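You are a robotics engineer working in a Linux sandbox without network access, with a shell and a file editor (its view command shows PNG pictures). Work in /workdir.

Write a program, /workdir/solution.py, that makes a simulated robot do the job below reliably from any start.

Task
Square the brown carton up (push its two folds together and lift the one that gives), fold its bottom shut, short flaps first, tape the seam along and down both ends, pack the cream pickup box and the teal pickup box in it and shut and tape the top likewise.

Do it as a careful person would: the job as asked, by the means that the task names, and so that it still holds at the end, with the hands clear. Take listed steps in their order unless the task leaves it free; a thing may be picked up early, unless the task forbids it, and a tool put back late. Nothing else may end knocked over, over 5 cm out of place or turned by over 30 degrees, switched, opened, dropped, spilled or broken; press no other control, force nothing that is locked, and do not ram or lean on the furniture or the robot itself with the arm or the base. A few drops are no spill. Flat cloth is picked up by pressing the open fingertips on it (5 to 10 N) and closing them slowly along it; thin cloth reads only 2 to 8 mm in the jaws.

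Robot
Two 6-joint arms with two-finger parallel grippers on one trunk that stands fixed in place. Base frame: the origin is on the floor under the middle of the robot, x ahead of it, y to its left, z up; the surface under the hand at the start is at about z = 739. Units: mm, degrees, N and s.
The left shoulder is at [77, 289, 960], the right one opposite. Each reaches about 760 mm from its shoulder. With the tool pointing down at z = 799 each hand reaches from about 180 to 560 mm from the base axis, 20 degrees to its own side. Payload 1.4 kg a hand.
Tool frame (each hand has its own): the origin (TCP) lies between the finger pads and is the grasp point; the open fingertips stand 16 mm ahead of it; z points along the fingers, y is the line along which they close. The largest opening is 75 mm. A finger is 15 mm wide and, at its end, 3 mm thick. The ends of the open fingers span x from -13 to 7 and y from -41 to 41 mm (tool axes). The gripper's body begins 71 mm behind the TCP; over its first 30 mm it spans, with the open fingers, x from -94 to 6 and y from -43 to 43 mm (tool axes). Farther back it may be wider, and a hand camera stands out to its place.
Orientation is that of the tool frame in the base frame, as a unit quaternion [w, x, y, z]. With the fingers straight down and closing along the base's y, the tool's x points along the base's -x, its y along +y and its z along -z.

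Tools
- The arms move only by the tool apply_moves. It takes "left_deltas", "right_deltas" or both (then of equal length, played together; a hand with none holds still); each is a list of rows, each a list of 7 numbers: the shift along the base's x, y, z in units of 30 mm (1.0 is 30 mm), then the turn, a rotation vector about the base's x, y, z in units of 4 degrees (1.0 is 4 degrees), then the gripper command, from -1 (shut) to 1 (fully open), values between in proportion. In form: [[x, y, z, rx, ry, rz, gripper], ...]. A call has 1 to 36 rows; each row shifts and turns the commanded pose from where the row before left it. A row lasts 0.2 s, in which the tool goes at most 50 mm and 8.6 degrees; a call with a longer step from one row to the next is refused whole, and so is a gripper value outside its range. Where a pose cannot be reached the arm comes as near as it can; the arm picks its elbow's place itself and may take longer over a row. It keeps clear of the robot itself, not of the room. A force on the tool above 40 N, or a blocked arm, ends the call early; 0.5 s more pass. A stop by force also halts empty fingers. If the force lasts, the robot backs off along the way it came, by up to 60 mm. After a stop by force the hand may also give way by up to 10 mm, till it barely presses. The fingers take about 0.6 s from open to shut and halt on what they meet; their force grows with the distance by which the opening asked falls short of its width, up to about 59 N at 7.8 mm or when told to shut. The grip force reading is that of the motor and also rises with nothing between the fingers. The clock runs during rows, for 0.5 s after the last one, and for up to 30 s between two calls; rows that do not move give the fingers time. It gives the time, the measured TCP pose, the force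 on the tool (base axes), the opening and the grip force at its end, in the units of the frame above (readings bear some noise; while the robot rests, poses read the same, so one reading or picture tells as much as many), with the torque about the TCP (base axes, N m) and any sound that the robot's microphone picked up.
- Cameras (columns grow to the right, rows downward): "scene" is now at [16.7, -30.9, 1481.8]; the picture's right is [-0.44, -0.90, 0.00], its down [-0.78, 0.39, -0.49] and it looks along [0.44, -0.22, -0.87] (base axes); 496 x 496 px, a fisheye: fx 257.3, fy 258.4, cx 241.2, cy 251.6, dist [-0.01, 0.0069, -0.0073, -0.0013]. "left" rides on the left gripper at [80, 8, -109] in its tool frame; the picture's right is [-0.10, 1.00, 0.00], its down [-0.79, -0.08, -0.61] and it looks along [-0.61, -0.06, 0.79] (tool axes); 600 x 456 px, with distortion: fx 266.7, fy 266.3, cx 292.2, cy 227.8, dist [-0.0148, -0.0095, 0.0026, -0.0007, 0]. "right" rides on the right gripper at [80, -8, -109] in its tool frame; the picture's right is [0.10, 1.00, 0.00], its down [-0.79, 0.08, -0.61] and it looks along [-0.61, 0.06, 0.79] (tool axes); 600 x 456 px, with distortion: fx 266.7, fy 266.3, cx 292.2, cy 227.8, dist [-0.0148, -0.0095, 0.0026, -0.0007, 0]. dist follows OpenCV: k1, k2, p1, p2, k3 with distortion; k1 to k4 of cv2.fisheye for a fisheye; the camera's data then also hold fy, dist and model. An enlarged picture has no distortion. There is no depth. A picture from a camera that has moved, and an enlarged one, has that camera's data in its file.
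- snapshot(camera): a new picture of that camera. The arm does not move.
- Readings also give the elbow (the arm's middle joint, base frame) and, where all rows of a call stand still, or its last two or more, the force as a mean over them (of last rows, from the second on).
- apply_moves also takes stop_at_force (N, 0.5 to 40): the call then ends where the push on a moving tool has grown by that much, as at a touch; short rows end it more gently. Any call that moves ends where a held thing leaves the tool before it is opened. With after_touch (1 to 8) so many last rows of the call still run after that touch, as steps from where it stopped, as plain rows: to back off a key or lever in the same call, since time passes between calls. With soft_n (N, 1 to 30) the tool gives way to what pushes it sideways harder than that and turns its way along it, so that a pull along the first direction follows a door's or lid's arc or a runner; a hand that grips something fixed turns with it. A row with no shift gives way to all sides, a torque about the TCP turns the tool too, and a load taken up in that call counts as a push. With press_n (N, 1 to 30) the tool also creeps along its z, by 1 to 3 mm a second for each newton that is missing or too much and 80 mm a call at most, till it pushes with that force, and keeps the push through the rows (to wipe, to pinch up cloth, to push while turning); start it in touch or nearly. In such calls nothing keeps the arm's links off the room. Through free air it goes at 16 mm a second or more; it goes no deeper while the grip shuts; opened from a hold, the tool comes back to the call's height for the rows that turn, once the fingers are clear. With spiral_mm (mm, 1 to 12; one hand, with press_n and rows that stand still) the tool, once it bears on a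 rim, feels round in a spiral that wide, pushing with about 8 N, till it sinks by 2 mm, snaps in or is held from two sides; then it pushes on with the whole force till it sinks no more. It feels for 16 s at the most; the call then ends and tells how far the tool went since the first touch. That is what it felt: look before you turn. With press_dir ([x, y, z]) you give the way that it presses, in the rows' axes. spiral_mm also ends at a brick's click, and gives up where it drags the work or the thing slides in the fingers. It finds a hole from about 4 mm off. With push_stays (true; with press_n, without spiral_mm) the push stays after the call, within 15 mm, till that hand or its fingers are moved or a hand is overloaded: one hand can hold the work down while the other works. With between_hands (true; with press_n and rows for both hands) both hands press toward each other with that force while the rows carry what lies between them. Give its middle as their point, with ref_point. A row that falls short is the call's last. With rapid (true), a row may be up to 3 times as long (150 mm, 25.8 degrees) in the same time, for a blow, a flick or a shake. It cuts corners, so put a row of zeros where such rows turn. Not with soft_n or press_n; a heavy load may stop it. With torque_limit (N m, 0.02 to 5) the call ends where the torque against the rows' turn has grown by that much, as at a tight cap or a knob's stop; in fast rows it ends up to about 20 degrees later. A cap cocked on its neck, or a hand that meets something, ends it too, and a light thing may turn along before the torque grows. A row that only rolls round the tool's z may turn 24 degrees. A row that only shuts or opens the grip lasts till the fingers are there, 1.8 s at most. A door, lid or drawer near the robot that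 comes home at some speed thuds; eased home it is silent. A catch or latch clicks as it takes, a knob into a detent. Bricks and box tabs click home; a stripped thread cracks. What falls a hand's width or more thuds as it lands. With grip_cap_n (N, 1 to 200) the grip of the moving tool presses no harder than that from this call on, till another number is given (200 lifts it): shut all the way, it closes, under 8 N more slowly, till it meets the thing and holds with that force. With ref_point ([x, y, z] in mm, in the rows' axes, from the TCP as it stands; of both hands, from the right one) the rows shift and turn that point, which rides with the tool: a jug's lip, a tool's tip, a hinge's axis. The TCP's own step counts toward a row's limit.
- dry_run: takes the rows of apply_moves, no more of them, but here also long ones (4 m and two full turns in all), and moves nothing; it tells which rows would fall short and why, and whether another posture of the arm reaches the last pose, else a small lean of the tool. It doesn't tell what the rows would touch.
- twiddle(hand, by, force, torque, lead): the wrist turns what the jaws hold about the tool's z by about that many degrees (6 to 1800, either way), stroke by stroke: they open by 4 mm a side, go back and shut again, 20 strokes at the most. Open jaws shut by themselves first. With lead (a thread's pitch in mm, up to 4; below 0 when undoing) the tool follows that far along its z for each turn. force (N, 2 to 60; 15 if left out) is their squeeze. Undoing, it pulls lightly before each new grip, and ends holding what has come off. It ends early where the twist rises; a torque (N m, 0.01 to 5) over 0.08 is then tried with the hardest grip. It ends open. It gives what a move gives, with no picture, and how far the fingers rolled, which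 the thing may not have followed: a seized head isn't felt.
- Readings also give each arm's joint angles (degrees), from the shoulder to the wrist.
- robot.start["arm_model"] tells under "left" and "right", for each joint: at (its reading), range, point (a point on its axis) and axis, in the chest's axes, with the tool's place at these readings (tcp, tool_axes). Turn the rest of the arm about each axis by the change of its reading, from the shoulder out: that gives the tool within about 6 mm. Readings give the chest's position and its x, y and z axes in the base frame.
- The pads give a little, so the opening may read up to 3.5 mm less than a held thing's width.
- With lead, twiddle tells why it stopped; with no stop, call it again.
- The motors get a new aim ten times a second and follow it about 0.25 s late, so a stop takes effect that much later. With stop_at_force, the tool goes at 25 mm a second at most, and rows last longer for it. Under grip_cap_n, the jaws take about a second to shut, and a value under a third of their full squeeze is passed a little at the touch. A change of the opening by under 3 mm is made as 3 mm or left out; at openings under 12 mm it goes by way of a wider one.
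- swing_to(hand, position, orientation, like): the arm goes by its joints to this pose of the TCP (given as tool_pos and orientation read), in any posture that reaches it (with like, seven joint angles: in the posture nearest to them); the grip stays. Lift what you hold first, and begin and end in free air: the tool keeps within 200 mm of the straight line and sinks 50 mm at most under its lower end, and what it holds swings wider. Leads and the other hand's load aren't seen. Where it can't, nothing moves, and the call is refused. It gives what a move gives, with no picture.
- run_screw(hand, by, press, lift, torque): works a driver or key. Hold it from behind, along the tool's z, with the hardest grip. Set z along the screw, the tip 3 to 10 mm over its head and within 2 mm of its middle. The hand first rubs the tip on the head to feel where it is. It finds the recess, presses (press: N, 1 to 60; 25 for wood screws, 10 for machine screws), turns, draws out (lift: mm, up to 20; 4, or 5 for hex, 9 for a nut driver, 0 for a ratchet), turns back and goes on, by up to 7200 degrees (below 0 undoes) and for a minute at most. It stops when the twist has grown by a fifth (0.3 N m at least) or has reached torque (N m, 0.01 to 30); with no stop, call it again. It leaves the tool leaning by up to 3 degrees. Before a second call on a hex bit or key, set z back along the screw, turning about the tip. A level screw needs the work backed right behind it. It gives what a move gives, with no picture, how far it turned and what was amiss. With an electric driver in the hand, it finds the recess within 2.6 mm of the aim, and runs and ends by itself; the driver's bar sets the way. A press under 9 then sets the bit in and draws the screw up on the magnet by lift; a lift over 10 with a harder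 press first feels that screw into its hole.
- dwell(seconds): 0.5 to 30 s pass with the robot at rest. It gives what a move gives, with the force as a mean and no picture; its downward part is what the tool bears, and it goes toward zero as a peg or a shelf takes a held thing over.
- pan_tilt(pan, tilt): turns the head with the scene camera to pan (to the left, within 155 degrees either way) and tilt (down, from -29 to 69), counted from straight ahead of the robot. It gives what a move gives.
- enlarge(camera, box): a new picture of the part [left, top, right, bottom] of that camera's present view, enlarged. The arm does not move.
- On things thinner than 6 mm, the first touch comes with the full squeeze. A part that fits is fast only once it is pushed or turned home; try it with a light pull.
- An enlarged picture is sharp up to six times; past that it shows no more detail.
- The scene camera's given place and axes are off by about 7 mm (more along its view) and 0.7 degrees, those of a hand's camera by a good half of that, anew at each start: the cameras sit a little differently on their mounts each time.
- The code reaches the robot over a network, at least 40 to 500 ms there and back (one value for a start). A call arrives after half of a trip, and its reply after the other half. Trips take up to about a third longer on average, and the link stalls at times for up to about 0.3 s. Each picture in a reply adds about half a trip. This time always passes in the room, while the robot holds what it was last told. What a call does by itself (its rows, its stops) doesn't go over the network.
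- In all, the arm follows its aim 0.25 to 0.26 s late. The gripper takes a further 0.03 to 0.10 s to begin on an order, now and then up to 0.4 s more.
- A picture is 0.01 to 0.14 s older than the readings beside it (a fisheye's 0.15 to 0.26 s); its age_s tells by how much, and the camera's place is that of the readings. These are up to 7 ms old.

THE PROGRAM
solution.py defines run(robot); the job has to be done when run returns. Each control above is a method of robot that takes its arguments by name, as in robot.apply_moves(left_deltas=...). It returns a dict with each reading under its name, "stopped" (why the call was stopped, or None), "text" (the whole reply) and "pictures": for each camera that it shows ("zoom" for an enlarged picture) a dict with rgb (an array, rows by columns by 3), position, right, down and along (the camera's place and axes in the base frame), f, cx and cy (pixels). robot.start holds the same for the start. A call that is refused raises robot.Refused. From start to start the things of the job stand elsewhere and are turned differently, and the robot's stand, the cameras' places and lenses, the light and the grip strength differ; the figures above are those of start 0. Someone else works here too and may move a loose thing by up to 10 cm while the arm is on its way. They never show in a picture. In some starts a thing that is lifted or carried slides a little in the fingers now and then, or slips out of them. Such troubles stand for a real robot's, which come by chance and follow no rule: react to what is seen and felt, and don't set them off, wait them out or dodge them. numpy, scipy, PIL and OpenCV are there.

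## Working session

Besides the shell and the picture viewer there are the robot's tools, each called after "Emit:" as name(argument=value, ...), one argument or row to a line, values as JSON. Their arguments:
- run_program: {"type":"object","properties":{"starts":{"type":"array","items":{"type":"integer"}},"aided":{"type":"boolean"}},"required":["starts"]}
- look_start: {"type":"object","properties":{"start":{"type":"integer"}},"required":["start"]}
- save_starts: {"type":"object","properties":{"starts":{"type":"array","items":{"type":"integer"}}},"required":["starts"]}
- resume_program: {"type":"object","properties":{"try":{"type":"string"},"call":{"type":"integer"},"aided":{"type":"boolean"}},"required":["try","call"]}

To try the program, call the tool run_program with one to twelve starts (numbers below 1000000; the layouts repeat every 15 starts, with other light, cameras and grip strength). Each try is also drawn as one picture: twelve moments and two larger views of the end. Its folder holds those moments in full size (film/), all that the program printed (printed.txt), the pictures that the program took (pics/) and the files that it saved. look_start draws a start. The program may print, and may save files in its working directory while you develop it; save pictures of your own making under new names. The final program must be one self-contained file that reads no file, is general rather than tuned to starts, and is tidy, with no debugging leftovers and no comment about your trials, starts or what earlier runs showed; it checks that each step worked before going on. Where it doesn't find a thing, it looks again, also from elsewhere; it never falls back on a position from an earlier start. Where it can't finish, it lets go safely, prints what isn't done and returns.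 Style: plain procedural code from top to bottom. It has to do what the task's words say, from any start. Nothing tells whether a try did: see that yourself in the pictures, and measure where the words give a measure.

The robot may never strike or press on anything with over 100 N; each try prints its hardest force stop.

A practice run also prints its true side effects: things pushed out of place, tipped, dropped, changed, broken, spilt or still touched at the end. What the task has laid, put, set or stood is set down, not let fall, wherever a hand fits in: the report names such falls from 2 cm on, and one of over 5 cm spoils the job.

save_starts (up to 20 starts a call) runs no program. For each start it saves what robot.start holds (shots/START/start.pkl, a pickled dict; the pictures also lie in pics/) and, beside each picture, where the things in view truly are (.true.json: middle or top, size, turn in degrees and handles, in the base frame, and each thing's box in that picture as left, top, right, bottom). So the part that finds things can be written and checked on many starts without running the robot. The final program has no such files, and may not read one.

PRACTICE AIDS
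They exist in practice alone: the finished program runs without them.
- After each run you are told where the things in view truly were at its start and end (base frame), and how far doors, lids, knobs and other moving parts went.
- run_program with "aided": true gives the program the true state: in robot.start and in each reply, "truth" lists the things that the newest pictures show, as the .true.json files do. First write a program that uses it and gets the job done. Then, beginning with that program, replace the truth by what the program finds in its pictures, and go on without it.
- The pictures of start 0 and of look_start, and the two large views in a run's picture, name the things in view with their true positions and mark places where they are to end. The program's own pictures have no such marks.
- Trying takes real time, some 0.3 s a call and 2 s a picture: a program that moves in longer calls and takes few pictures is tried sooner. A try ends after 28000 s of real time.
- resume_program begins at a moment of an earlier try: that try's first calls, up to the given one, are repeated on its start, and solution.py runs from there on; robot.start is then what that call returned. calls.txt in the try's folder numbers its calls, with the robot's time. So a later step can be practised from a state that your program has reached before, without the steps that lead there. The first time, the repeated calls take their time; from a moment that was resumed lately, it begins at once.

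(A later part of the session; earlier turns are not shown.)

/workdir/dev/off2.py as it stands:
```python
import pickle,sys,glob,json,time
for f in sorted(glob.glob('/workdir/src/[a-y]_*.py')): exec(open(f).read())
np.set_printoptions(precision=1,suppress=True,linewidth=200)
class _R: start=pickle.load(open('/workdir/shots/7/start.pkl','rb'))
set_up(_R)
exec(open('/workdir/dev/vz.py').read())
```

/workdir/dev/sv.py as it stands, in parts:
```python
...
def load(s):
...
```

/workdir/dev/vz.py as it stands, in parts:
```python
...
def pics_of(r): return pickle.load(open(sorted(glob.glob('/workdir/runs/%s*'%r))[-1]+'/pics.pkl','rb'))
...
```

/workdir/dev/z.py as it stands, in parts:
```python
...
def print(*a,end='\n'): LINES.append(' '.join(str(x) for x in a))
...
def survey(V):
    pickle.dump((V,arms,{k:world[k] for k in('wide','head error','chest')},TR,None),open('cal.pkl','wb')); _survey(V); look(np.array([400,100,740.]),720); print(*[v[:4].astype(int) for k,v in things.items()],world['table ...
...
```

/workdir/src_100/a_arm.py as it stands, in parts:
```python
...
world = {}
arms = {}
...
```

Emit:
run_program(
  starts=[30,32,35,37,39,40,41,42,43,44],
  aided=true,
)

```text
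start 30: the program ran to its end; ended at 1080 s after 461 calls; force stops 0; side effects: none; picture: runs/102_start30/film.png
truly, at the start (base frame, mm): cream pickup box middle [268.0, -190.0, 757.0], turned 6.0 degrees; brown carton inside top [262.0, 121.0, 812.0], turned -74.0 degrees; teal pickup box middle [415.0, -280.0, 757.0], turned 2.0 degrees; brown carton left wall middle [292.0, 161.0, 747.0], turned to 2.0 degrees (shut 90.0, open 0.0); brown carton right bottom flap middle [272.0, -53.0, 743.0], turned to -0.0 degrees (shut 90.0, open 0.0); brown carton right wall middle [346.0, -32.0, 743.0], turned to 2.0 degrees (shut 90.0, open 0.0); brown carton left top flap middle [367.0, 182.0, 747.0], turned to 0.0 degrees (shut 90.0, open 0.0); brown carton left bottom flap middle [218.0, 140.0, 747.0], turned to 0.0 degrees (shut 90.0, open 0.0); brown carton front top flap middle [379.0, 154.0, 740.0], turned to 0.0 degrees (shut 90.0, open 0.0); brown carton back bottom flap middle [260.0, -25.0, 749.0], turned to 0.0 degrees (shut 90.0, open 0.0); brown carton front bottom flap middle [222.0, 110.0, 740.0], turned to 0.0 degrees (shut 90.0, open 0.0); brown carton back wall middle [338.0, -3.0, 749.0], turned to 178.0 degrees (shut 90.0, open 0.0); brown carton back top flap middle [417.0, 19.0, 749.0], turned to 0.0 degrees (shut 90.0, open 0.0); carton leaflet middle [603.0, 64.0, 871.0], turned -92.0 degrees; red tape gun middle [421.0, 392.0, 768.0], turned -5.0 degrees; green jack plug middle [474.0, -506.0, 781.0], turned -91.0 degrees
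truly, at the end (base frame, mm): brown carton middle [401.0, 2.0, 786.0], turned -148.0 degrees; red tape gun middle [423.0, 392.0, 768.0], turned -4.0 degrees; green jack plug middle [474.0, -506.0, 781.0], turned -91.0 degrees; brown carton left top flap middle [419.0, 99.0, 828.0], turned to 90.0 degrees (shut 90.0, open 0.0); brown carton back top flap middle [345.0, 95.0, 832.0], turned to 90.4 degrees (shut 90.0, open 0.0); yellow jack plug middle [473.0, -566.0, 781.0], turned -91.0 degrees; brown carton back wall middle [326.0, 125.0, 786.0], turned to 89.3 degrees (shut 90.0, open 0.0); brown carton left wall middle [450.0, 118.0, 786.0], turned to 90.7 degrees (shut 90.0, open 0.0); red jack plug middle [472.0, -626.0, 781.0], turned -91.0 degrees; brown carton front top flap middle [382.0, 33.0, 832.0], turned to 90.0 degrees (shut 90.0, open 0.0); brown carton back bottom flap middle [345.0, 95.0, 740.0], turned to 90.0 degrees (shut 90.0, open 0.0); brown carton right top flap middle [307.0, 28.0, 824.0], turned to 95.4 degrees (shut 90.0, open 0.0); carton leaflet middle [603.0, 64.0, 871.0], turned -92.0 degrees; brown carton right wall middle [277.0, 10.0, 786.0], turned to 90.7 degrees (shut 90.0, open 0.0); brown carton right bottom flap middle [307.0, 28.0, 745.0], turned to 91.8 degrees (shut 90.0, open 0.0)
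truly, parts that move: brown carton left wall turns from 90 (shut) to 0 (open) degrees: 2 at the start, 2 to 135 on the way, 90.7 at the end; brown carton right bottom flap turns from 90 (shut) to 0 (open) degrees: -0 at the start, -0 to 168.7 on the way, 91.8 at the end; brown carton right wall turns from 90 (shut) to 0 (open) degrees: 2 at the start, 2 to 135 on the way, 90.7 at the end; brown carton left top flap turns from 90 (shut) to 0 (open) degrees: 0 at the start, -1.8 to 128 on the way, 90 at the end; brown carton left bottom flap turns from 90 (shut) to 0 (open) degrees: 0 at the start, 0 to 168.7 on the way, 89.7 at the end; brown carton front top flap turns from 90 (shut) to 0 (open) degrees: 0 at the start, -1.1 to 90.4 on the way, 90 at the end; brown carton back bottom flap turns from 90 (shut) to 0 (open) degrees: 0 at the start, -1.2 to 90.5 on the way, 90 at the end; brown carton front bottom flap turns from 90 (shut) to 0 (open) degrees: 0 at the start, 0 to 90.7 on the way, 90 at the end
['The carton is packed, and its bottom and top are shut and taped.']

start 32: the program ran to its end; ended at 1077 s after 471 calls; force stops 0; side effects: none; picture: runs/102_start32/film.png
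truly, at the start (base frame, mm): cream pickup box middle [421.0, -252.0, 760.0], turned -9.0 degrees; brown carton inside top [404.0, 172.0, 815.0], turned -96.0 degrees; teal pickup box middle [476.0, -116.0, 760.0], turned 0.0 degrees; brown carton left bottom flap middle [369.0, 206.0, 750.0], turned to 0.0 degrees (shut 90.0, open 0.0); brown carton front bottom flap middle [362.0, 176.0, 743.0], turned to 0.0 degrees (shut 90.0, open 0.0); brown carton back bottom flap middle [348.0, 37.0, 752.0], turned to 0.0 degrees (shut 90.0, open 0.0); brown carton left wall middle [446.0, 198.0, 750.0], turned to 2.0 degrees (shut 90.0, open 0.0); brown carton right bottom flap middle [349.0, 7.0, 746.0], turned to -0.0 degrees (shut 90.0, open 0.0); brown carton back wall middle [429.0, 29.0, 752.0], turned to 178.0 degrees (shut 90.0, open 0.0); brown carton right wall middle [426.0, -1.0, 746.0], turned to 2.0 degrees (shut 90.0, open 0.0); brown carton left top flap middle [523.0, 191.0, 750.0], turned to 0.0 degrees (shut 90.0, open 0.0); brown carton front top flap middle [524.0, 160.0, 743.0], turned to 0.0 degrees (shut 90.0, open 0.0); brown carton back top flap middle [510.0, 21.0, 752.0], turned to 0.0 degrees (shut 90.0, open 0.0); yellow jack plug middle [626.0, -439.0, 784.0], turned -85.0 degrees; green jack plug middle [621.0, -380.0, 784.0], turned -85.0 degrees; red jack plug middle [631.0, -499.0, 784.0], turned -85.0 degrees
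truly, at the end (base frame, mm): brown carton middle [429.0, -7.0, 789.0], turned -149.0 degrees; red tape gun middle [444.0, 522.0, 771.0], turned 8.0 degrees; brown carton back top flap middle [377.0, 88.0, 835.0], turned to 90.4 degrees (shut 90.0, open 0.0); brown carton back wall middle [359.0, 119.0, 789.0], turned to 88.3 degrees (shut 90.0, open 0.0); brown carton left top flap middle [450.0, 91.0, 831.0], turned to 90.0 degrees (shut 90.0, open 0.0); green jack plug middle [621.0, -380.0, 784.0], turned -85.0 degrees; yellow jack plug middle [626.0, -439.0, 784.0], turned -85.0 degrees; brown carton left wall middle [482.0, 108.0, 789.0], turned to 91.7 degrees (shut 90.0, open 0.0); red jack plug middle [631.0, -499.0, 784.0], turned -85.0 degrees; brown carton front top flap middle [410.0, 24.0, 835.0], turned to 89.8 degrees (shut 90.0, open 0.0); brown carton right top flap middle [337.0, 22.0, 828.0], turned to 95.0 degrees (shut 90.0, open 0.0); brown carton right wall middle [306.0, 4.0, 789.0], turned to 91.7 degrees (shut 90.0, open 0.0); brown carton right bottom flap middle [338.0, 22.0, 747.0], turned to 89.7 degrees (shut 90.0, open 0.0)
truly, parts that move: brown carton left bottom flap turns from 90 (shut) to 0 (open) degrees: 0 at the start, 0 to 167.8 on the way, 89.7 at the end; brown carton front bottom flap turns from 90 (shut) to 0 (open) degrees: 0 at the start, 0 to 90.6 on the way, 90 at the end; brown carton back bottom flap turns from 90 (shut) to 0 (open) degrees: 0 at the start, -1.3 to 90.5 on the way, 90 at the end; brown carton left wall turns from 90 (shut) to 0 (open) degrees: 2 at the start, 2 to 135 on the way, 91.7 at the end; brown carton right bottom flap turns from 90 (shut) to 0 (open) degrees: -0 at the start, -0 to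 168.9 on the way, 89.7 at the end; brown carton back wall turns from 90 (shut) to 0 (open) degrees: 178 at the start, 45 to 178 on the way, 88.3 at the end; brown carton right wall turns from 90 (shut) to 0 (open) degrees: 2 at the start, 2 to 135 on the way, 91.7 at the end; brown carton left top flap turns from 90 (shut) to 0 (open) degrees: 0 at the start, -2 to 128.4 on the way, 90 at the end
['The carton is packed, and its bottom and top are shut and taped.']

start 35: the simulator could not run this start; take another

start 37: the program ran to its end; ended at 1092 s after 489 calls; force stops 0; side effects: none; picture: runs/102_start37/film.png
truly, at the start (base frame, mm): brown carton middle [338.0, 150.0, 740.0], turned -77.0 degrees; cream pickup box middle [253.0, -195.0, 755.0], turned -36.0 degrees; brown carton inside top [299.0, 141.0, 811.0], turned -77.0 degrees; teal pickup box middle [374.0, -220.0, 755.0], turned -57.0 degrees; brown carton left wall middle [331.0, 179.0, 746.0], turned to 2.0 degrees (shut 90.0, open 0.0); brown carton left top flap middle [406.0, 197.0, 746.0], turned to 0.0 degrees (shut 90.0, open 0.0); brown carton front top flap middle [417.0, 168.0, 740.0], turned to 0.0 degrees (shut 90.0, open 0.0); brown carton left bottom flap middle [255.0, 162.0, 746.0], turned to 0.0 degrees (shut 90.0, open 0.0); brown carton front bottom flap middle [258.0, 132.0, 740.0], turned to 0.0 degrees (shut 90.0, open 0.0); brown carton back wall middle [369.0, 14.0, 748.0], turned to 178.0 degrees (shut 90.0, open 0.0); brown carton back top flap middle [449.0, 32.0, 748.0], turned to 0.0 degrees (shut 90.0, open 0.0); brown carton back bottom flap middle [290.0, -5.0, 748.0], turned to 0.0 degrees (shut 90.0, open 0.0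); red tape gun middle [413.0, 458.0, 767.0], turned -29.0 degrees; carton leaflet middle [648.0, -24.0, 871.0], turned -101.0 degrees; green jack plug middle [481.0, -459.0, 780.0], turned -93.0 degrees
truly, at the end (base frame, mm): brown carton middle [409.0, 3.0, 785.0], turned -151.0 degrees; red tape gun middle [418.0, 471.0, 767.0], turned -30.0 degrees; green jack plug middle [481.0, -459.0, 780.0], turned -93.0 degrees; yellow jack plug middle [478.0, -519.0, 780.0], turned -93.0 degrees; brown carton back top flap middle [356.0, 97.0, 831.0], turned to 90.4 degrees (shut 90.0, open 0.0); brown carton left top flap middle [432.0, 98.0, 827.0], turned to 90.2 degrees (shut 90.0, open 0.0); brown carton back wall middle [339.0, 128.0, 785.0], turned to 90.2 degrees (shut 90.0, open 0.0); red jack plug middle [475.0, -579.0, 780.0], turned -93.0 degrees; brown carton left wall middle [463.0, 116.0, 785.0], turned to 89.8 degrees (shut 90.0, open 0.0); brown carton front top flap middle [392.0, 34.0, 831.0], turned to 90.1 degrees (shut 90.0, open 0.0); brown carton right top flap middle [316.0, 33.0, 824.0], turned to 95.6 degrees (shut 90.0, open 0.0); brown carton back bottom flap middle [356.0, 97.0, 740.0], turned to 90.0 degrees (shut 90.0, open 0.0); brown carton left bottom flap middle [432.0, 98.0, 743.0], turned to 89.7 degrees (shut 90.0, open 0.0); brown carton right wall middle [285.0, 16.0, 785.0], turned to 89.8 degrees (shut 90.0, open 0.0)
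truly, parts that move: brown carton left wall turns from 90 (shut) to 0 (open) degrees: 2 at the start, 2 to 135 on the way, 89.8 at the end; brown carton left top flap turns from 90 (shut) to 0 (open) degrees: 0 at the start, -2.1 to 130 on the way, 90.2 at the end; brown carton front top flap turns from 90 (shut) to 0 (open) degrees: 0 at the start, -1 to 90.4 on the way, 90.1 at the end; brown carton left bottom flap turns from 90 (shut) to 0 (open) degrees: 0 at the start, 0 to 169.1 on the way, 89.7 at the end; brown carton front bottom flap turns from 90 (shut) to 0 (open) degrees: 0 at the start, 0 to 90.7 on the way, 90 at the end; brown carton back wall turns from 90 (shut) to 0 (open) degrees: 178 at the start, 45 to 178 on the way, 90.2 at the end; brown carton back top flap turns from 90 (shut) to 0 (open) degrees: 0 at the start, 0 to 90.5 on the way, 90.4 at the end; brown carton back bottom flap turns from 90 (shut) to 0 (open) degrees: 0 at the start, -1.3 to 90.5 on the way, 90 at the end
['The carton is packed, and its bottom and top are shut and taped.']

start 39: the simulator could not run this start; take another

start 40: the simulator could not run this start; take another

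start 41: the program ran to its end; ended at 1089 s after 480 calls; force stops 0; side effects: none; picture: runs/102_start41/film.png
truly, at the start (base frame, mm): brown carton middle [410.0, 293.0, 745.0], turned -88.0 degrees; cream pickup box middle [391.0, -1.0, 760.0], turned -2.0 degrees; brown carton inside top [371.0, 292.0, 817.0], turned -88.0 degrees; teal pickup box middle [495.0, -67.0, 760.0], turned -79.0 degrees; red tape gun middle [427.0, 550.0, 772.0], turned -8.0 degrees; yellow jack plug middle [567.0, -383.0, 785.0], turned -88.0 degrees; green jack plug middle [565.0, -323.0, 785.0], turned -88.0 degrees; red jack plug middle [568.0, -443.0, 785.0], turned -88.0 degrees; brown carton left bottom flap middle [332.0, 321.0, 752.0], turned to 0.0 degrees (shut 90.0, open 0.0); brown carton front bottom flap middle [329.0, 290.0, 745.0], turned to 0.0 degrees (shut 90.0, open 0.0); brown carton left wall middle [409.0, 323.0, 752.0], turned to 2.0 degrees (shut 90.0, open 0.0); brown carton left top flap middle [487.0, 325.0, 752.0], turned to 0.0 degrees (shut 90.0, open 0.0)
truly, at the end (base frame, mm): brown carton middle [431.0, 2.0, 791.0], turned -149.0 degrees; yellow jack plug middle [567.0, -383.0, 785.0], turned -88.0 degrees; green jack plug middle [565.0, -323.0, 785.0], turned -88.0 degrees; red tape gun middle [423.0, 545.0, 772.0], turned -8.0 degrees; red jack plug middle [568.0, -443.0, 785.0], turned -88.0 degrees; brown carton back top flap middle [377.0, 95.0, 836.0], turned to 90.4 degrees (shut 90.0, open 0.0); brown carton back wall middle [358.0, 126.0, 791.0], turned to 89.3 degrees (shut 90.0, open 0.0); brown carton left top flap middle [451.0, 99.0, 833.0], turned to 90.0 degrees (shut 90.0, open 0.0);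 brown carton left wall middle [482.0, 117.0, 791.0], turned to 90.7 degrees (shut 90.0, open 0.0); brown carton front top flap middle [413.0, 32.0, 837.0], turned to 89.4 degrees (shut 90.0, open 0.0); brown carton right top flap middle [338.0, 29.0, 830.0], turned to 94.9 degrees (shut 90.0, open 0.0); brown carton right wall middle [308.0, 11.0, 791.0], turned to 90.7 degrees (shut 90.0, open 0.0); brown carton right bottom flap middle [338.0, 29.0, 749.0], turned to 89.7 degrees (shut 90.0, open 0.0)
truly, parts that move: brown carton left bottom flap turns from 90 (shut) to 0 (open) degrees: 0 at the start, 0 to 168.7 on the way, 89.7 at the end; brown carton front bottom flap turns from 90 (shut) to 0 (open) degrees: 0 at the start, 0 to 90.6 on the way, 90 at the end; brown carton left wall turns from 90 (shut) to 0 (open) degrees: 2 at the start, 2 to 135 on the way, 90.7 at the end; brown carton left top flap turns from 90 (shut) to 0 (open) degrees: 0 at the start, -1.7 to 130.9 on the way, 90 at the end; brown carton front top flap turns from 90 (shut) to 0 (open) degrees: 0 at the start, -1 to 90.4 on the way, 89.4 at the end; brown carton back wall turns from 90 (shut) to 0 (open) degrees: 178 at the start, 45 to 178 on the way, 89.3 at the end; brown carton back bottom flap turns from 90 (shut) to 0 (open) degrees: 0 at the start, -1.3 to 90.5 on the way, 90 at the end; brown carton back top flap turns from 90 (shut) to 0 (open) degrees: 0 at the start, 0 to 90.4 on the way, 90.4 at the end
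['The carton is packed, and its bottom and top are shut and taped.']

start 42: the simulator could not run this start; take another

start 43: the simulator could not run this start; take another

start 44: the program ran to its end; ended at 1120 s after 501 calls; force stops 0; side effects: none; picture: runs/102_start44/film.png
truly, at the start (base frame, mm): cream pickup box middle [401.0, -122.0, 747.0], turned 26.0 degrees; brown carton inside top [316.0, 193.0, 804.0], turned -104.0 degrees; teal pickup box middle [493.0, -18.0, 747.0], turned 155.0 degrees; yellow jack plug middle [519.0, -438.0, 772.0], turned -92.0 degrees; red jack plug middle [517.0, -498.0, 772.0], turned -92.0 degrees; green jack plug middle [521.0, -378.0, 772.0], turned -92.0 degrees; brown carton left bottom flap middle [287.0, 232.0, 738.0], turned to 0.0 degrees (shut 90.0, open 0.0); brown carton left wall middle [362.0, 213.0, 738.0], turned to 2.0 degrees (shut 90.0, open 0.0); brown carton front bottom flap middle [276.0, 204.0, 732.0], turned to 0.0 degrees (shut 90.0, open 0.0); brown carton left top flap middle [437.0, 193.0, 738.0], turned to 0.0 degrees (shut 90.0, open 0.0); brown carton front top flap middle [433.0, 163.0, 732.0], turned to 0.0 degrees (shut 90.0, open 0.0); brown carton back bottom flap middle [241.0, 68.0, 741.0], turned to 0.0 degrees (shut 90.0, open 0.0); brown carton back wall middle [320.0, 48.0, 741.0], turned to 178.0 degrees (shut 90.0, open 0.0); brown carton back top flap middle [399.0, 28.0, 741.0], turned to 0.0 degrees (shut 90.0, open 0.0); brown carton right top flap middle [387.0, -1.0, 734.0], turned to -0.0 degrees (shut 90.0, open 0.0); red tape gun middle [469.0, 512.0, 759.0], turned -22.0 degrees
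truly, at the end (base frame, mm): brown carton middle [428.0, -4.0, 778.0], turned -148.0 degrees; green jack plug middle [521.0, -378.0, 772.0], turned -92.0 degrees; yellow jack plug middle [519.0, -438.0, 772.0], turned -92.0 degrees; red jack plug middle [517.0, -498.0, 772.0], turned -92.0 degrees; red tape gun middle [464.0, 511.0, 759.0], turned -21.0 degrees; brown carton back top flap middle [373.0, 88.0, 823.0], turned to 90.4 degrees (shut 90.0, open 0.0); brown carton left top flap middle [447.0, 92.0, 819.0], turned to 90.0 degrees (shut 90.0, open 0.0); brown carton back wall middle [354.0, 119.0, 778.0], turned to 89.5 degrees (shut 90.0, open 0.0); brown carton left wall middle [478.0, 111.0, 778.0], turned to 90.5 degrees (shut 90.0, open 0.0); brown carton front top flap middle [410.0, 26.0, 823.0], turned to 89.9 degrees (shut 90.0, open 0.0); brown carton back bottom flap middle [373.0, 88.0, 732.0], turned to 90.0 degrees (shut 90.0, open 0.0); brown carton right top flap middle [335.0, 22.0, 816.0], turned to 95.3 degrees (shut 90.0, open 0.0); brown carton right wall middle [304.0, 4.0, 778.0], turned to 90.5 degrees (shut 90.0, open 0.0)
truly, parts that move: brown carton left bottom flap turns from 90 (shut) to 0 (open) degrees: 0 at the start, 0 to 168.6 on the way, 89.7 at the end; brown carton left wall turns from 90 (shut) to 0 (open) degrees: 2 at the start, 2 to 135 on the way, 90.5 at the end; brown carton front bottom flap turns from 90 (shut) to 0 (open) degrees: 0 at the start, 0 to 90.8 on the way, 90 at the end; brown carton left top flap turns from 90 (shut) to 0 (open) degrees: 0 at the start, -1.9 to 130.4 on the way, 90 at the end; brown carton front top flap turns from 90 (shut) to 0 (open) degrees: 0 at the start, -1.4 to 90.4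 on the way, 89.9 at the end; brown carton back bottom flap turns from 90 (shut) to 0 (open) degrees: 0 at the start, -1.2 to 90.5 on the way, 90 at the end; brown carton back wall turns from 90 (shut) to 0 (open) degrees: 178 at the start, 45 to 178 on the way, 89.5 at the end; brown carton back top flap turns from 90 (shut) to 0 (open) degrees: 0 at the start, 0 to 90.4 on the way, 90.4 at the end
['The carton is packed, and its bottom and top are shut and taped.']
```

```bash
cd /workdir; ls -la --time-style=full-iso runs | grep -E "10[0-2]_" | cut -c30-; du -sh runs/102_* ; df -h /workdir /tmp | cat; free -m; dmesg 2>/dev/null | tail -3; cat /sys/fs/cgroup/memory.events 2>/dev/null; cat /sys/fs/cgroup/memory.peak 2>/dev/null; ps aux --sort=-rss | head -5 | cut -c1-160
```

```text
96 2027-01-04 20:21:14.696268530 +0000 100_start26
96 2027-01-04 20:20:07.696266082 +0000 100_start27
96 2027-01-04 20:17:36.028260538 +0000 100_start29
96 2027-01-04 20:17:43.328260805 +0000 100_start31
96 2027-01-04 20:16:32.984258234 +0000 100_start33
96 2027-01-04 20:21:39.008269419 +0000 100_start34
96 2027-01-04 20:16:59.692259210 +0000 100_start38
96 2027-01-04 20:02:16.596226934 +0000 100_start42
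96 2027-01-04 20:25:27.568277773 +0000 101_start42
96 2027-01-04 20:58:58.524351271 +0000 102_start30
96 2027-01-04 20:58:56.160351185 +0000 102_start32
96 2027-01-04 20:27:35.984282466 +0000 102_start35
96 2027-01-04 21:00:32.156354694 +0000 102_start37
96 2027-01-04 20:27:32.604282343 +0000 102_start39
96 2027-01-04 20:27:28.244282183 +0000 102_start40
96 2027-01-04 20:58:55.676351167 +0000 102_start41
96 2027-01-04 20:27:37.220282511 +0000 102_start42
96 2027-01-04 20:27:24.840282059 +0000 102_start43
96 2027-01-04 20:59:46.948353041 +0000 102_start44
170M	runs/102_start30
172M	runs/102_start32
29M	runs/102_start35
185M	runs/102_start37
29M	runs/102_start39
29M	runs/102_start40
169M	runs/102_start41
27M	runs/102_start42
28M	runs/102_start43
186M	runs/102_start44
Filesystem      Size  Used Avail Use% Mounted on
/dev/vda        252G   14G   68G  17% /
/dev/vda        252G   14G   68G  17% /
               total        used        free      shared  buff/cache   available
Mem:            3984         351        3268          13         607        3633
Swap:              0           0           0
USER       PID %CPU %MEM    VSZ   RSS TTY      STAT START   TIME COMMAND
root         1  0.5  0.3  67736 14904 ?        S<Ll 06:51   4:23 /process_api --firecracker-init --addr 0.0.0.0:2024 --max-ws-buffer-size 32768 --block-local-co
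agent      737  0.0  0.1   7112  4236 ?        R    21:02   0:00 ps aux --sort=-rss
agent      722  0.0  0.0   6128  3384 ?        S    21:02   0:00 bash /dev/fd/3
```

```bash
cd /workdir/dev; python3 dg.py 102 | cut -c1-420
```

```text
102_start30 mv:gun@47 mv:cream@125 slide@163 part@196 ob@243 up@300 SHORT@333 c@364 long@390 hold@438 r r r r r rr rr r r r S T31 T8 c@583 c@609 c@634 in:cream@660 in:teal@713 SHORT@763 c@796 long@824 trap@824 hold@904 r Sr r r r rr rr rr r r SrS T23 T11 mv:gun@1053
102_start32 mv:gun@45 mv:cream@114 mv:teal@147 slide@182 part@212 ob@258 up@312 SHORT@342 c@375 long@399 hold@447 r r r r rr rr rr r r S T31 T21 c@590 c@615 c@640 in:cream@666 in:teal@716 SHORT@766 c@796 long@821 trap@821 hold@902 r Sr r r r rr rr rr r r SrS T28 T19 mv:gun@1047
102_start37 mv:teal@41 mv:cream@107 slide@140 part@170 ob@215 up@269 SHORT@300 c@329 long@355 hold@404 r 
   !!! back_out t466 roller has run off its way | S 
   !! t485 left hand : row 27 joint 6 at its end ; short by 5 mm and 2 degrees) | T[-1,1,36,4,-2,-5,-4,-20,-15,-8,-17,-6,-6,-5,-3,-3] hold@497 r r r r r rr rr rr r r S T35 T11 c@639 c@662 c@688 in:cream@714 in:teal@763 SHORT@815 c@850 long@880 trap@880 hold@952 r r r r r rr rr r r rSr S T31 T13
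102_start41 mv:gun@41 mv:cream@130 mv:teal@170 slide@221 part@253 ob@301 up@352 SHORT@384 c@415 long@439 hold@484 r r r r rr rr rr r r S T40 T25 c@620 c@643 c@666 in:cream@692 in:teal@739 SHORT@788 c@817 long@841 trap@841 hold@917 r Sr r r r rrr rr r r r rSr rS T40 T23 mv:gun@1062
102_start44 mv:gun@41 mv:cream@121 
   !! t142 stopped in row 7 (right hand): held thing left tool  | 
   !!! back_out t142 an arm stopped in row 7 (right hand): held thing left th | mv:cream@156 mv:teal@188 slide@231 part@262 ob@308 up@361 SHORT@395 c@426 long@450 hold@496 r r r r rr rr rr r r S T32 T18 c@634 c@660 c@684 in:cream@711 in:teal@772 SHORT@815 c@844 long@870 trap@870 hold@952 r Sr r r r r rr rr rr r rSr rS T29 T21 mv:gun@1093
```

```bash
cd /workdir; for s in 35 39 40 42 43; do echo "== $s: $(ls runs/102_start$s | tr '\n' ' ') pics $(ls runs/102_start$s/pics | wc -l)"; tail -1 runs/102_start$s/calls.txt 2>/dev/null; done; ls -d runs/*_start21 runs/*_start23; cat dev/g2.py | head -30
```

```text
== 35: cal.pkl pics printed.txt solution.py  pics 56
== 39: cal.pkl pics printed.txt solution.py  pics 56
== 40: cal.pkl pics printed.txt solution.py  pics 56
== 42: cal.pkl pics printed.txt solution.py  pics 56
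== 43: cal.pkl pics printed.txt solution.py  pics 56
runs/094_start21
runs/094_start23
exec(open('/workdir/dev/off2.py').read())
for d in sorted(sum([glob.glob('../runs/%s*'%r) for r in sys.argv[1:]],[])):
  r=d[8:]
  try: P=pics_of(r); V,A,W,TR,_=pickle.load(open(d+'/cal.pkl','rb'))
  except Exception: continue
  world.update(W); arms.update(A); it=iter([p for p in P if p['by']=='from_above']); look=lambda at,radius: next(it)
  T=[p for p in P if p['by']=='survey'][0]['truth']
  try: survey(V)
  except Failed as e: print(r,e); continue
  o=[]
  for k,n in (('carton','brown carton'),('gun','gun'),('cream box','cream'),('teal box','teal')):
    g=[v for kk,v in T.items() if n in kk]
    c=things[k][:3] if k!='gun' else things[k][:3]+turn(things[k][3]*Z)@[92,10,0]
    if g: o.append('%s %.0f %.0f'%(k[:2],norm(c[:2]-g[0]['centre'][:2]),wrap(things[k][3]-g[0]['yaw'],180 if 'box' in k else 360)))
  print(r,*o,sep=' | ')
```

```bash
cd /workdir; cat src/c_fit.py
```

```text
# ---------------------------------------------------------------- fitting models to the edges in pictures
# A model maps a vector of values to blocks. A block is its middle and its three half sides.

def block(middle, axes, size):
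    return np.vstack([middle, axes.T * np.array(size)[:, None] / 2])


def edge_pieces(blocks):
    """Cuts the blocks' edges into pieces. Returns the block of each, and its middle and direction in that block's terms."""
    owners, terms = [], []
    for i, sides in enumerate(norm(blocks[:, 1:])):
        for k in np.nonzero(sides > 4)[0]:
            count = 1 + int(sides[k] / 12)
            for along, u, v in itertools.product((np.arange(count) * 2 + 1) / count - 1, (-1, 1), (-1, 1)):
                owners.append(i)
                terms.append([[1, *np.roll([along, u, v], k)], [0, *np.eye(3)[k] / sides[k]]])
    return np.array(owners), np.array(terms)


def hidden(points, eye, blocks):
    scaled = blocks[:, 1:] / (norm(blocks[:, 1:]) * (norm(blocks[:, 1:]) - 0.15))[..., None]
    start = np.einsum("pbi,bki->pbk", points[:, None] - blocks[:, 0], scaled)
    way = np.einsum("pi,bki->pbk", eye - points, scaled) + 1e-9
    enter, leave = ((-np.sign(way) - start) / way).max(2), ((np.sign(way) - start) / way).min(2)
    return ((leave > enter) & (leave > 0) & (enter < 0.9)).any(1)


def edge_maps(pic, slack):
    """For 16 directions, how surely a straight edge passes within `slack` pixels of each pixel."""
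    maps = pic.setdefault("edges", {})
    if 0 not in maps:
        mix = np.array([[0.33, 0.33, 0.33], [1.5, -1.5, 0], [0, 1.2, -1.2]], np.float32)
        colour = cv2.GaussianBlur(np.log(pic["rgb"].astype(np.float32) + 15) @ mix.T, (0, 0), 0.8)
        dx, dy = (cv2.Sobel(colour, -1, i, 1 - i, scale=1 / 8) for i in (1, 0))
        y, x = np.mgrid[-8:9, -8:9]
        maps[0] = np.zeros((16, *colour.shape[:2]), np.uint8)
        for k, a in enumerate(np.arange(16) * 11.25):
            c, s = float(cos(a)), float(sin(a))
            line = np.maximum(0, 1 - abs(y * c - x * s)) * (np.hypot(x, y) < 8.5)
            strength = norm(cv2.filter2D(dy * c - dx * s, -1, line / line.sum()))
            clutter = cv2.blur(norm(dx * c + dy * s), (5, 5))
            maps[0][k, 2:-2, 2:-2] = 255 * (strength / (cv2.dilate(strength, np.ones((3, 3))) + 0.004 + 0.5 * clutter))[2:-2, 2:-2] ** 3
    if slack not in maps:
        maps[slack] = np.array([cv2.blur(cv2.dilate(m, np.ones((slack | 1,) * 2)), (slack | 1,) * 2) for m in maps[0]])
    return maps[slack]


def ratings(model, values, changes, pics, slack):
    """The evidence for the model after each of many small changes of its values; edges may lie `slack` mm off."""
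    blocks, free = model(values), np.nonzero(changes.any(0))[0]
    owners, terms = edge_pieces(blocks)
    points, ways = (terms @ blocks[owners]).transpose(1, 0, 2)
    nudged = np.array([points + ways] + [(terms[:, :1] @ model(values + np.eye(len(values))[k])[owners])[:, 0] for k in free])
    total, count = np.zeros(len(changes)), 0
    for pic in pics:
        at, size = project(pic, points), np.array(pic["rgb"].shape[1::-1])
        shown = ~hidden(points, pic["place"], np.array([*blocks, *pic["arms"]])) & ((at > 0) & (at < size)).all(1)
        if not shown.any():
            continue
        shifts = project(pic, nudged[:, shown]) - at[shown]
        direction = np.round(np.arctan2(shifts[0, :, 1], shifts[0, :, 0]) * 16 / np.pi).astype(int) % 16
        pixels = np.clip(at[shown] + 0.5 + np.tensordot(changes[:, free], shifts[1:], 1), 0, size - 1).astype(int)
        maps = edge_maps(pic, int(slack * pic["focal"][0] / norm(blocks[0, 0] - pic["place"])) // 2 * 2)
        total += maps[direction, pixels[..., 1], pixels[..., 0]].sum(1) / 255
        count += shown.sum()
    return total, max(count, 1)


def refine(model, values, spread, pics, slacks=(10, 5, 2, 0)):
    """The values near the given ones that fit best, and the share of the model's edges that the pictures bear out."""
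    values, spread, dice = np.array(values, float), np.array(spread, float), np.random.default_rng(0)
    drift, width = np.zeros(len(values)), np.eye(len(values))
    for slack in np.repeat(slacks, 4):
        trials = dice.multivariate_normal(np.zeros(len(values)), width, 1000) * np.resize([1, 1, 0.5, 2.5], (1000, 1))
        evidence, count = ratings(model, values + drift * spread, trials * spread, pics, slack)
        best = trials[np.argsort(0.15 * norm((drift + trials)[:, spread > 0]) ** 2 - evidence)[:30]]
        drift, width = drift + best.mean(0), 0.3 * width + 0.7 * best.T @ best / len(best)
    return values + drift * spread, evidence.max() / count


def search(model, values, reach, yaws, pics, step=6, merit=lambda values, pic: 1):
    """The best place within reach and the best of the yaws, for a model whose values begin with x, y, z and yaw."""
    changes = np.zeros((len(np.arange(-reach, reach, step)) ** 2, len(values)))
    changes[:, :2] = list(itertools.product(np.arange(-reach, reach, step), repeat=2))
    found = []
    for yaw in yaws:
        turned = np.r_[values[:3], yaw, values[4:]]
        evidence, count = ratings(model, turned, changes, pics, 1.6 * step)
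        found += [(evidence[i] / count, turned + changes[i]) for i in np.argsort(evidence)[-30:]]
    return max(found, key=lambda pair: pair[0] * merit(pair[1], pics[0]))[1]


def corners(blocks):
    return np.vstack(np.array([(1, *signs) for signs in itertools.product((-1, 1), repeat=3)]) @ blocks)


def outline(pic, points, border):
    """The part of a picture that points span, with a border in mm."""
    mask = cv2.fillConvexPoly(np.ones(pic["rgb"].shape[:2], np.uint8), cv2.convexHull(project(pic, points).astype(np.int32)), 0)
    return cv2.distanceTransform(mask, cv2.DIST_L2, 5) <= border * pic["focal"][0] / ((points[0] - pic["place"]) @ pic["axes"][:, 2])


def without(pic, *known):
    """The picture without the edges of the arms and of known things."""
    parts = [corners(blocks) for blocks in (*known, *np.array(pic["arms"])[:, None])]
    masks = [outline(pic, points, 3) for points in parts if ((points - pic["place"]) @ pic["axes"][:, 2]).min() > 20]
    return {**pic, "edges": {0: edge_maps(pic, 0) * ~np.any(masks, 0)}}


def from_above(at, radius, hand=None):
    """A picture from the head or a hand of what lies within a radius of a place, turned as if it looked straight down."""
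    pic = hand_corrected(look_from(hand), arms[hand]) if hand else look(at, 1.1 * radius)
    corner, step = np.asarray(at, float) + [radius, radius, 0], radius / 280
    pixels = np.clip(project(pic, sheet(corner, -Y * step, -X * step, 560, 560)), 0, np.array(pic["rgb"].shape[1::-1]) - 1)
    ahead, left, up = (corner - pic["place"]) / step
    return {"rgb": sample(pic["rgb"], pixels), "place": pic["place"], "axes": np.column_stack([-Y, -X, -Z]),
            "focal": np.array([-up, -up]), "middle": np.array([left, ahead]), "model": None, "arms": pic["arms"]}
```

```bash
cd /workdir/dev; cat > mem.py <<'EOF'
import resource, tracemalloc, time
exec(open('/workdir/dev/off2.py').read())
r=sys.argv[1]; d='../runs/'+r
P=pics_of(r); V,A,W,TR,_=pickle.load(open(d+'/cal.pkl','rb'))
world.update(W); arms.update(A); it=iter([p for p in P if p['by']=='from_above']); look=lambda at,radius: next(it)
tracemalloc.start()
for n in ('search','refine','edge_maps','without','from_above'):
    def mk(n,f):
        def g(*a,**k):
            b=tracemalloc.get_traced_memory()[0]; 
            if n in('search','refine'): tracemalloc.reset_peak()
            t=time.time(); x=f(*a,**k); c,p=tracemalloc.get_traced_memory()
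            if n in('search','refine') and p-b>15e6: print(n,a[0].__name__,'base %.0f peak %.0f after %.0f  %.1fs'%(b/1e6,p/1e6,c/1e6,time.time()-t))
            return x
        return g
    globals()[n]=mk(n,globals()[n])
print('rss before',resource.getrusage(0).ru_maxrss/1e3)
survey(V)
print('rss',resource.getrusage(0).ru_maxrss/1e3, tracemalloc.get_traced_memory())
EOF
python3 mem.py 102_start30 | tail -20; sed -n 1,45p z.py | cut -c1-200
```

```text
rss before 198.304
search leaflet base 1 peak 35 after 11  1.0s
refine leaflet base 0 peak 112 after 107  5.4s
search lying_carton base 113 peak 149 after 123  6.0s
refine lying_carton base 128 peak 339 after 329  10.7s
search lying_gun base 314 peak 339 after 319  3.3s
refine lying_gun base 319 peak 337 after 329  0.4s
search pickup_box base 335 peak 352 after 340  0.4s
search pickup_box base 335 peak 352 after 340  0.4s
refine lying_gun base 329 peak 358 after 351  1.1s
refine pickup_box base 351 peak 382 after 377  0.3s
rss 603.52 (356483928, 379011435)
import pickle,copy,sys,traceback
_run=run
np.set_printoptions(precision=1,suppress=True,linewidth=200)
LOG=[]; TR={}; PICS=[]
def _log():
    LOG.append((world['reply']['time'],copy.deepcopy(arms),copy.deepcopy({k:({**v,'rgb':np.zeros((496,1,1),np.uint8)} if k=='wide' else v) for k,v in world.items() if k not in('robot','reply','cloud')
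_send=send
def send(rows,**k):
    ok=_send(rows,**k); _log(); return ok
class _Robot:
    def __init__(s,r): s.r=r
    def __getattr__(s,n): return getattr(s.r,n)
    def apply_moves(s,**k):
        r=s.r.apply_moves(**k)
        for l in r['text'].split('\n'):
            if 'short' in l or 'heard' in l or 'stopped' in l: print('  !! t%.0f'%r['time'],l[:170].replace('out of reach, approached as far as the arm can',''))
        return r
_move=move
def move(left=None,right=None,**k):
    for h,p in zip(HANDS,(left,right)):
        if p:
            a=arms[h]['goal']; w=(99,)
            for i,b in enumerate(p if isinstance(p,list) else [p]):
                for s in (.5,1):
                    q,m=inverse(h,a[0]+s*(b[0]-a[0]),turn(s*turn_of(b[1]@a[1].T))@a[1])
                    if m<w[0]: w=(round(float(m)),h,i,q.round())
                a=b
            if w[0]<2: print('!!! reach',w,[(f.name,f.lineno) for f in traceback.extract_stack()[-3:-1]])
    return _move(left,right,**k)
_picture=picture
def picture(r):
    t=r.get('truth')
    if t is not None:
        world['seen']={x['name'].replace('brown carton ',''):x for x in t}; TR.update(world['seen'])
    return _picture(r)
_look=look
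def look(at,radius):
    p=_look(at,radius); PICS.append({**p,'truth':world.get('seen'),'time':world['reply']['time'],'hands':{h:(*where(h),gap(h)) for h in HANDS},'by':traceback.extract_stack()[-2].name}); return p
def truth(tag,at,radius=200):
    look(at,radius); N=world.get('seen',{})
    s=' '.join('%s=%.0f'%(''.join(w[0] for w in k.split()),v['now']) for k,v in sorted(N.items()) if 'now' in v and abs(v['now'])>2.5 and k not in('back wall','right wall'))
    c=N.get('brown carton'); print('  T',tag,s,('C %s yaw %s tilt %s'%(np.array(c['centre'],int),c.get('yaw'),c.get('tilt')) if c else ''))
def show(*hs,at=TIP): print('t%.0f'%world['reply']['time'],*[x for h in hs or HANDS for x in (h[0],where(h,at).round(),pushing(h,at).round())],end='')
_measure=measure
def measure(*a):
```

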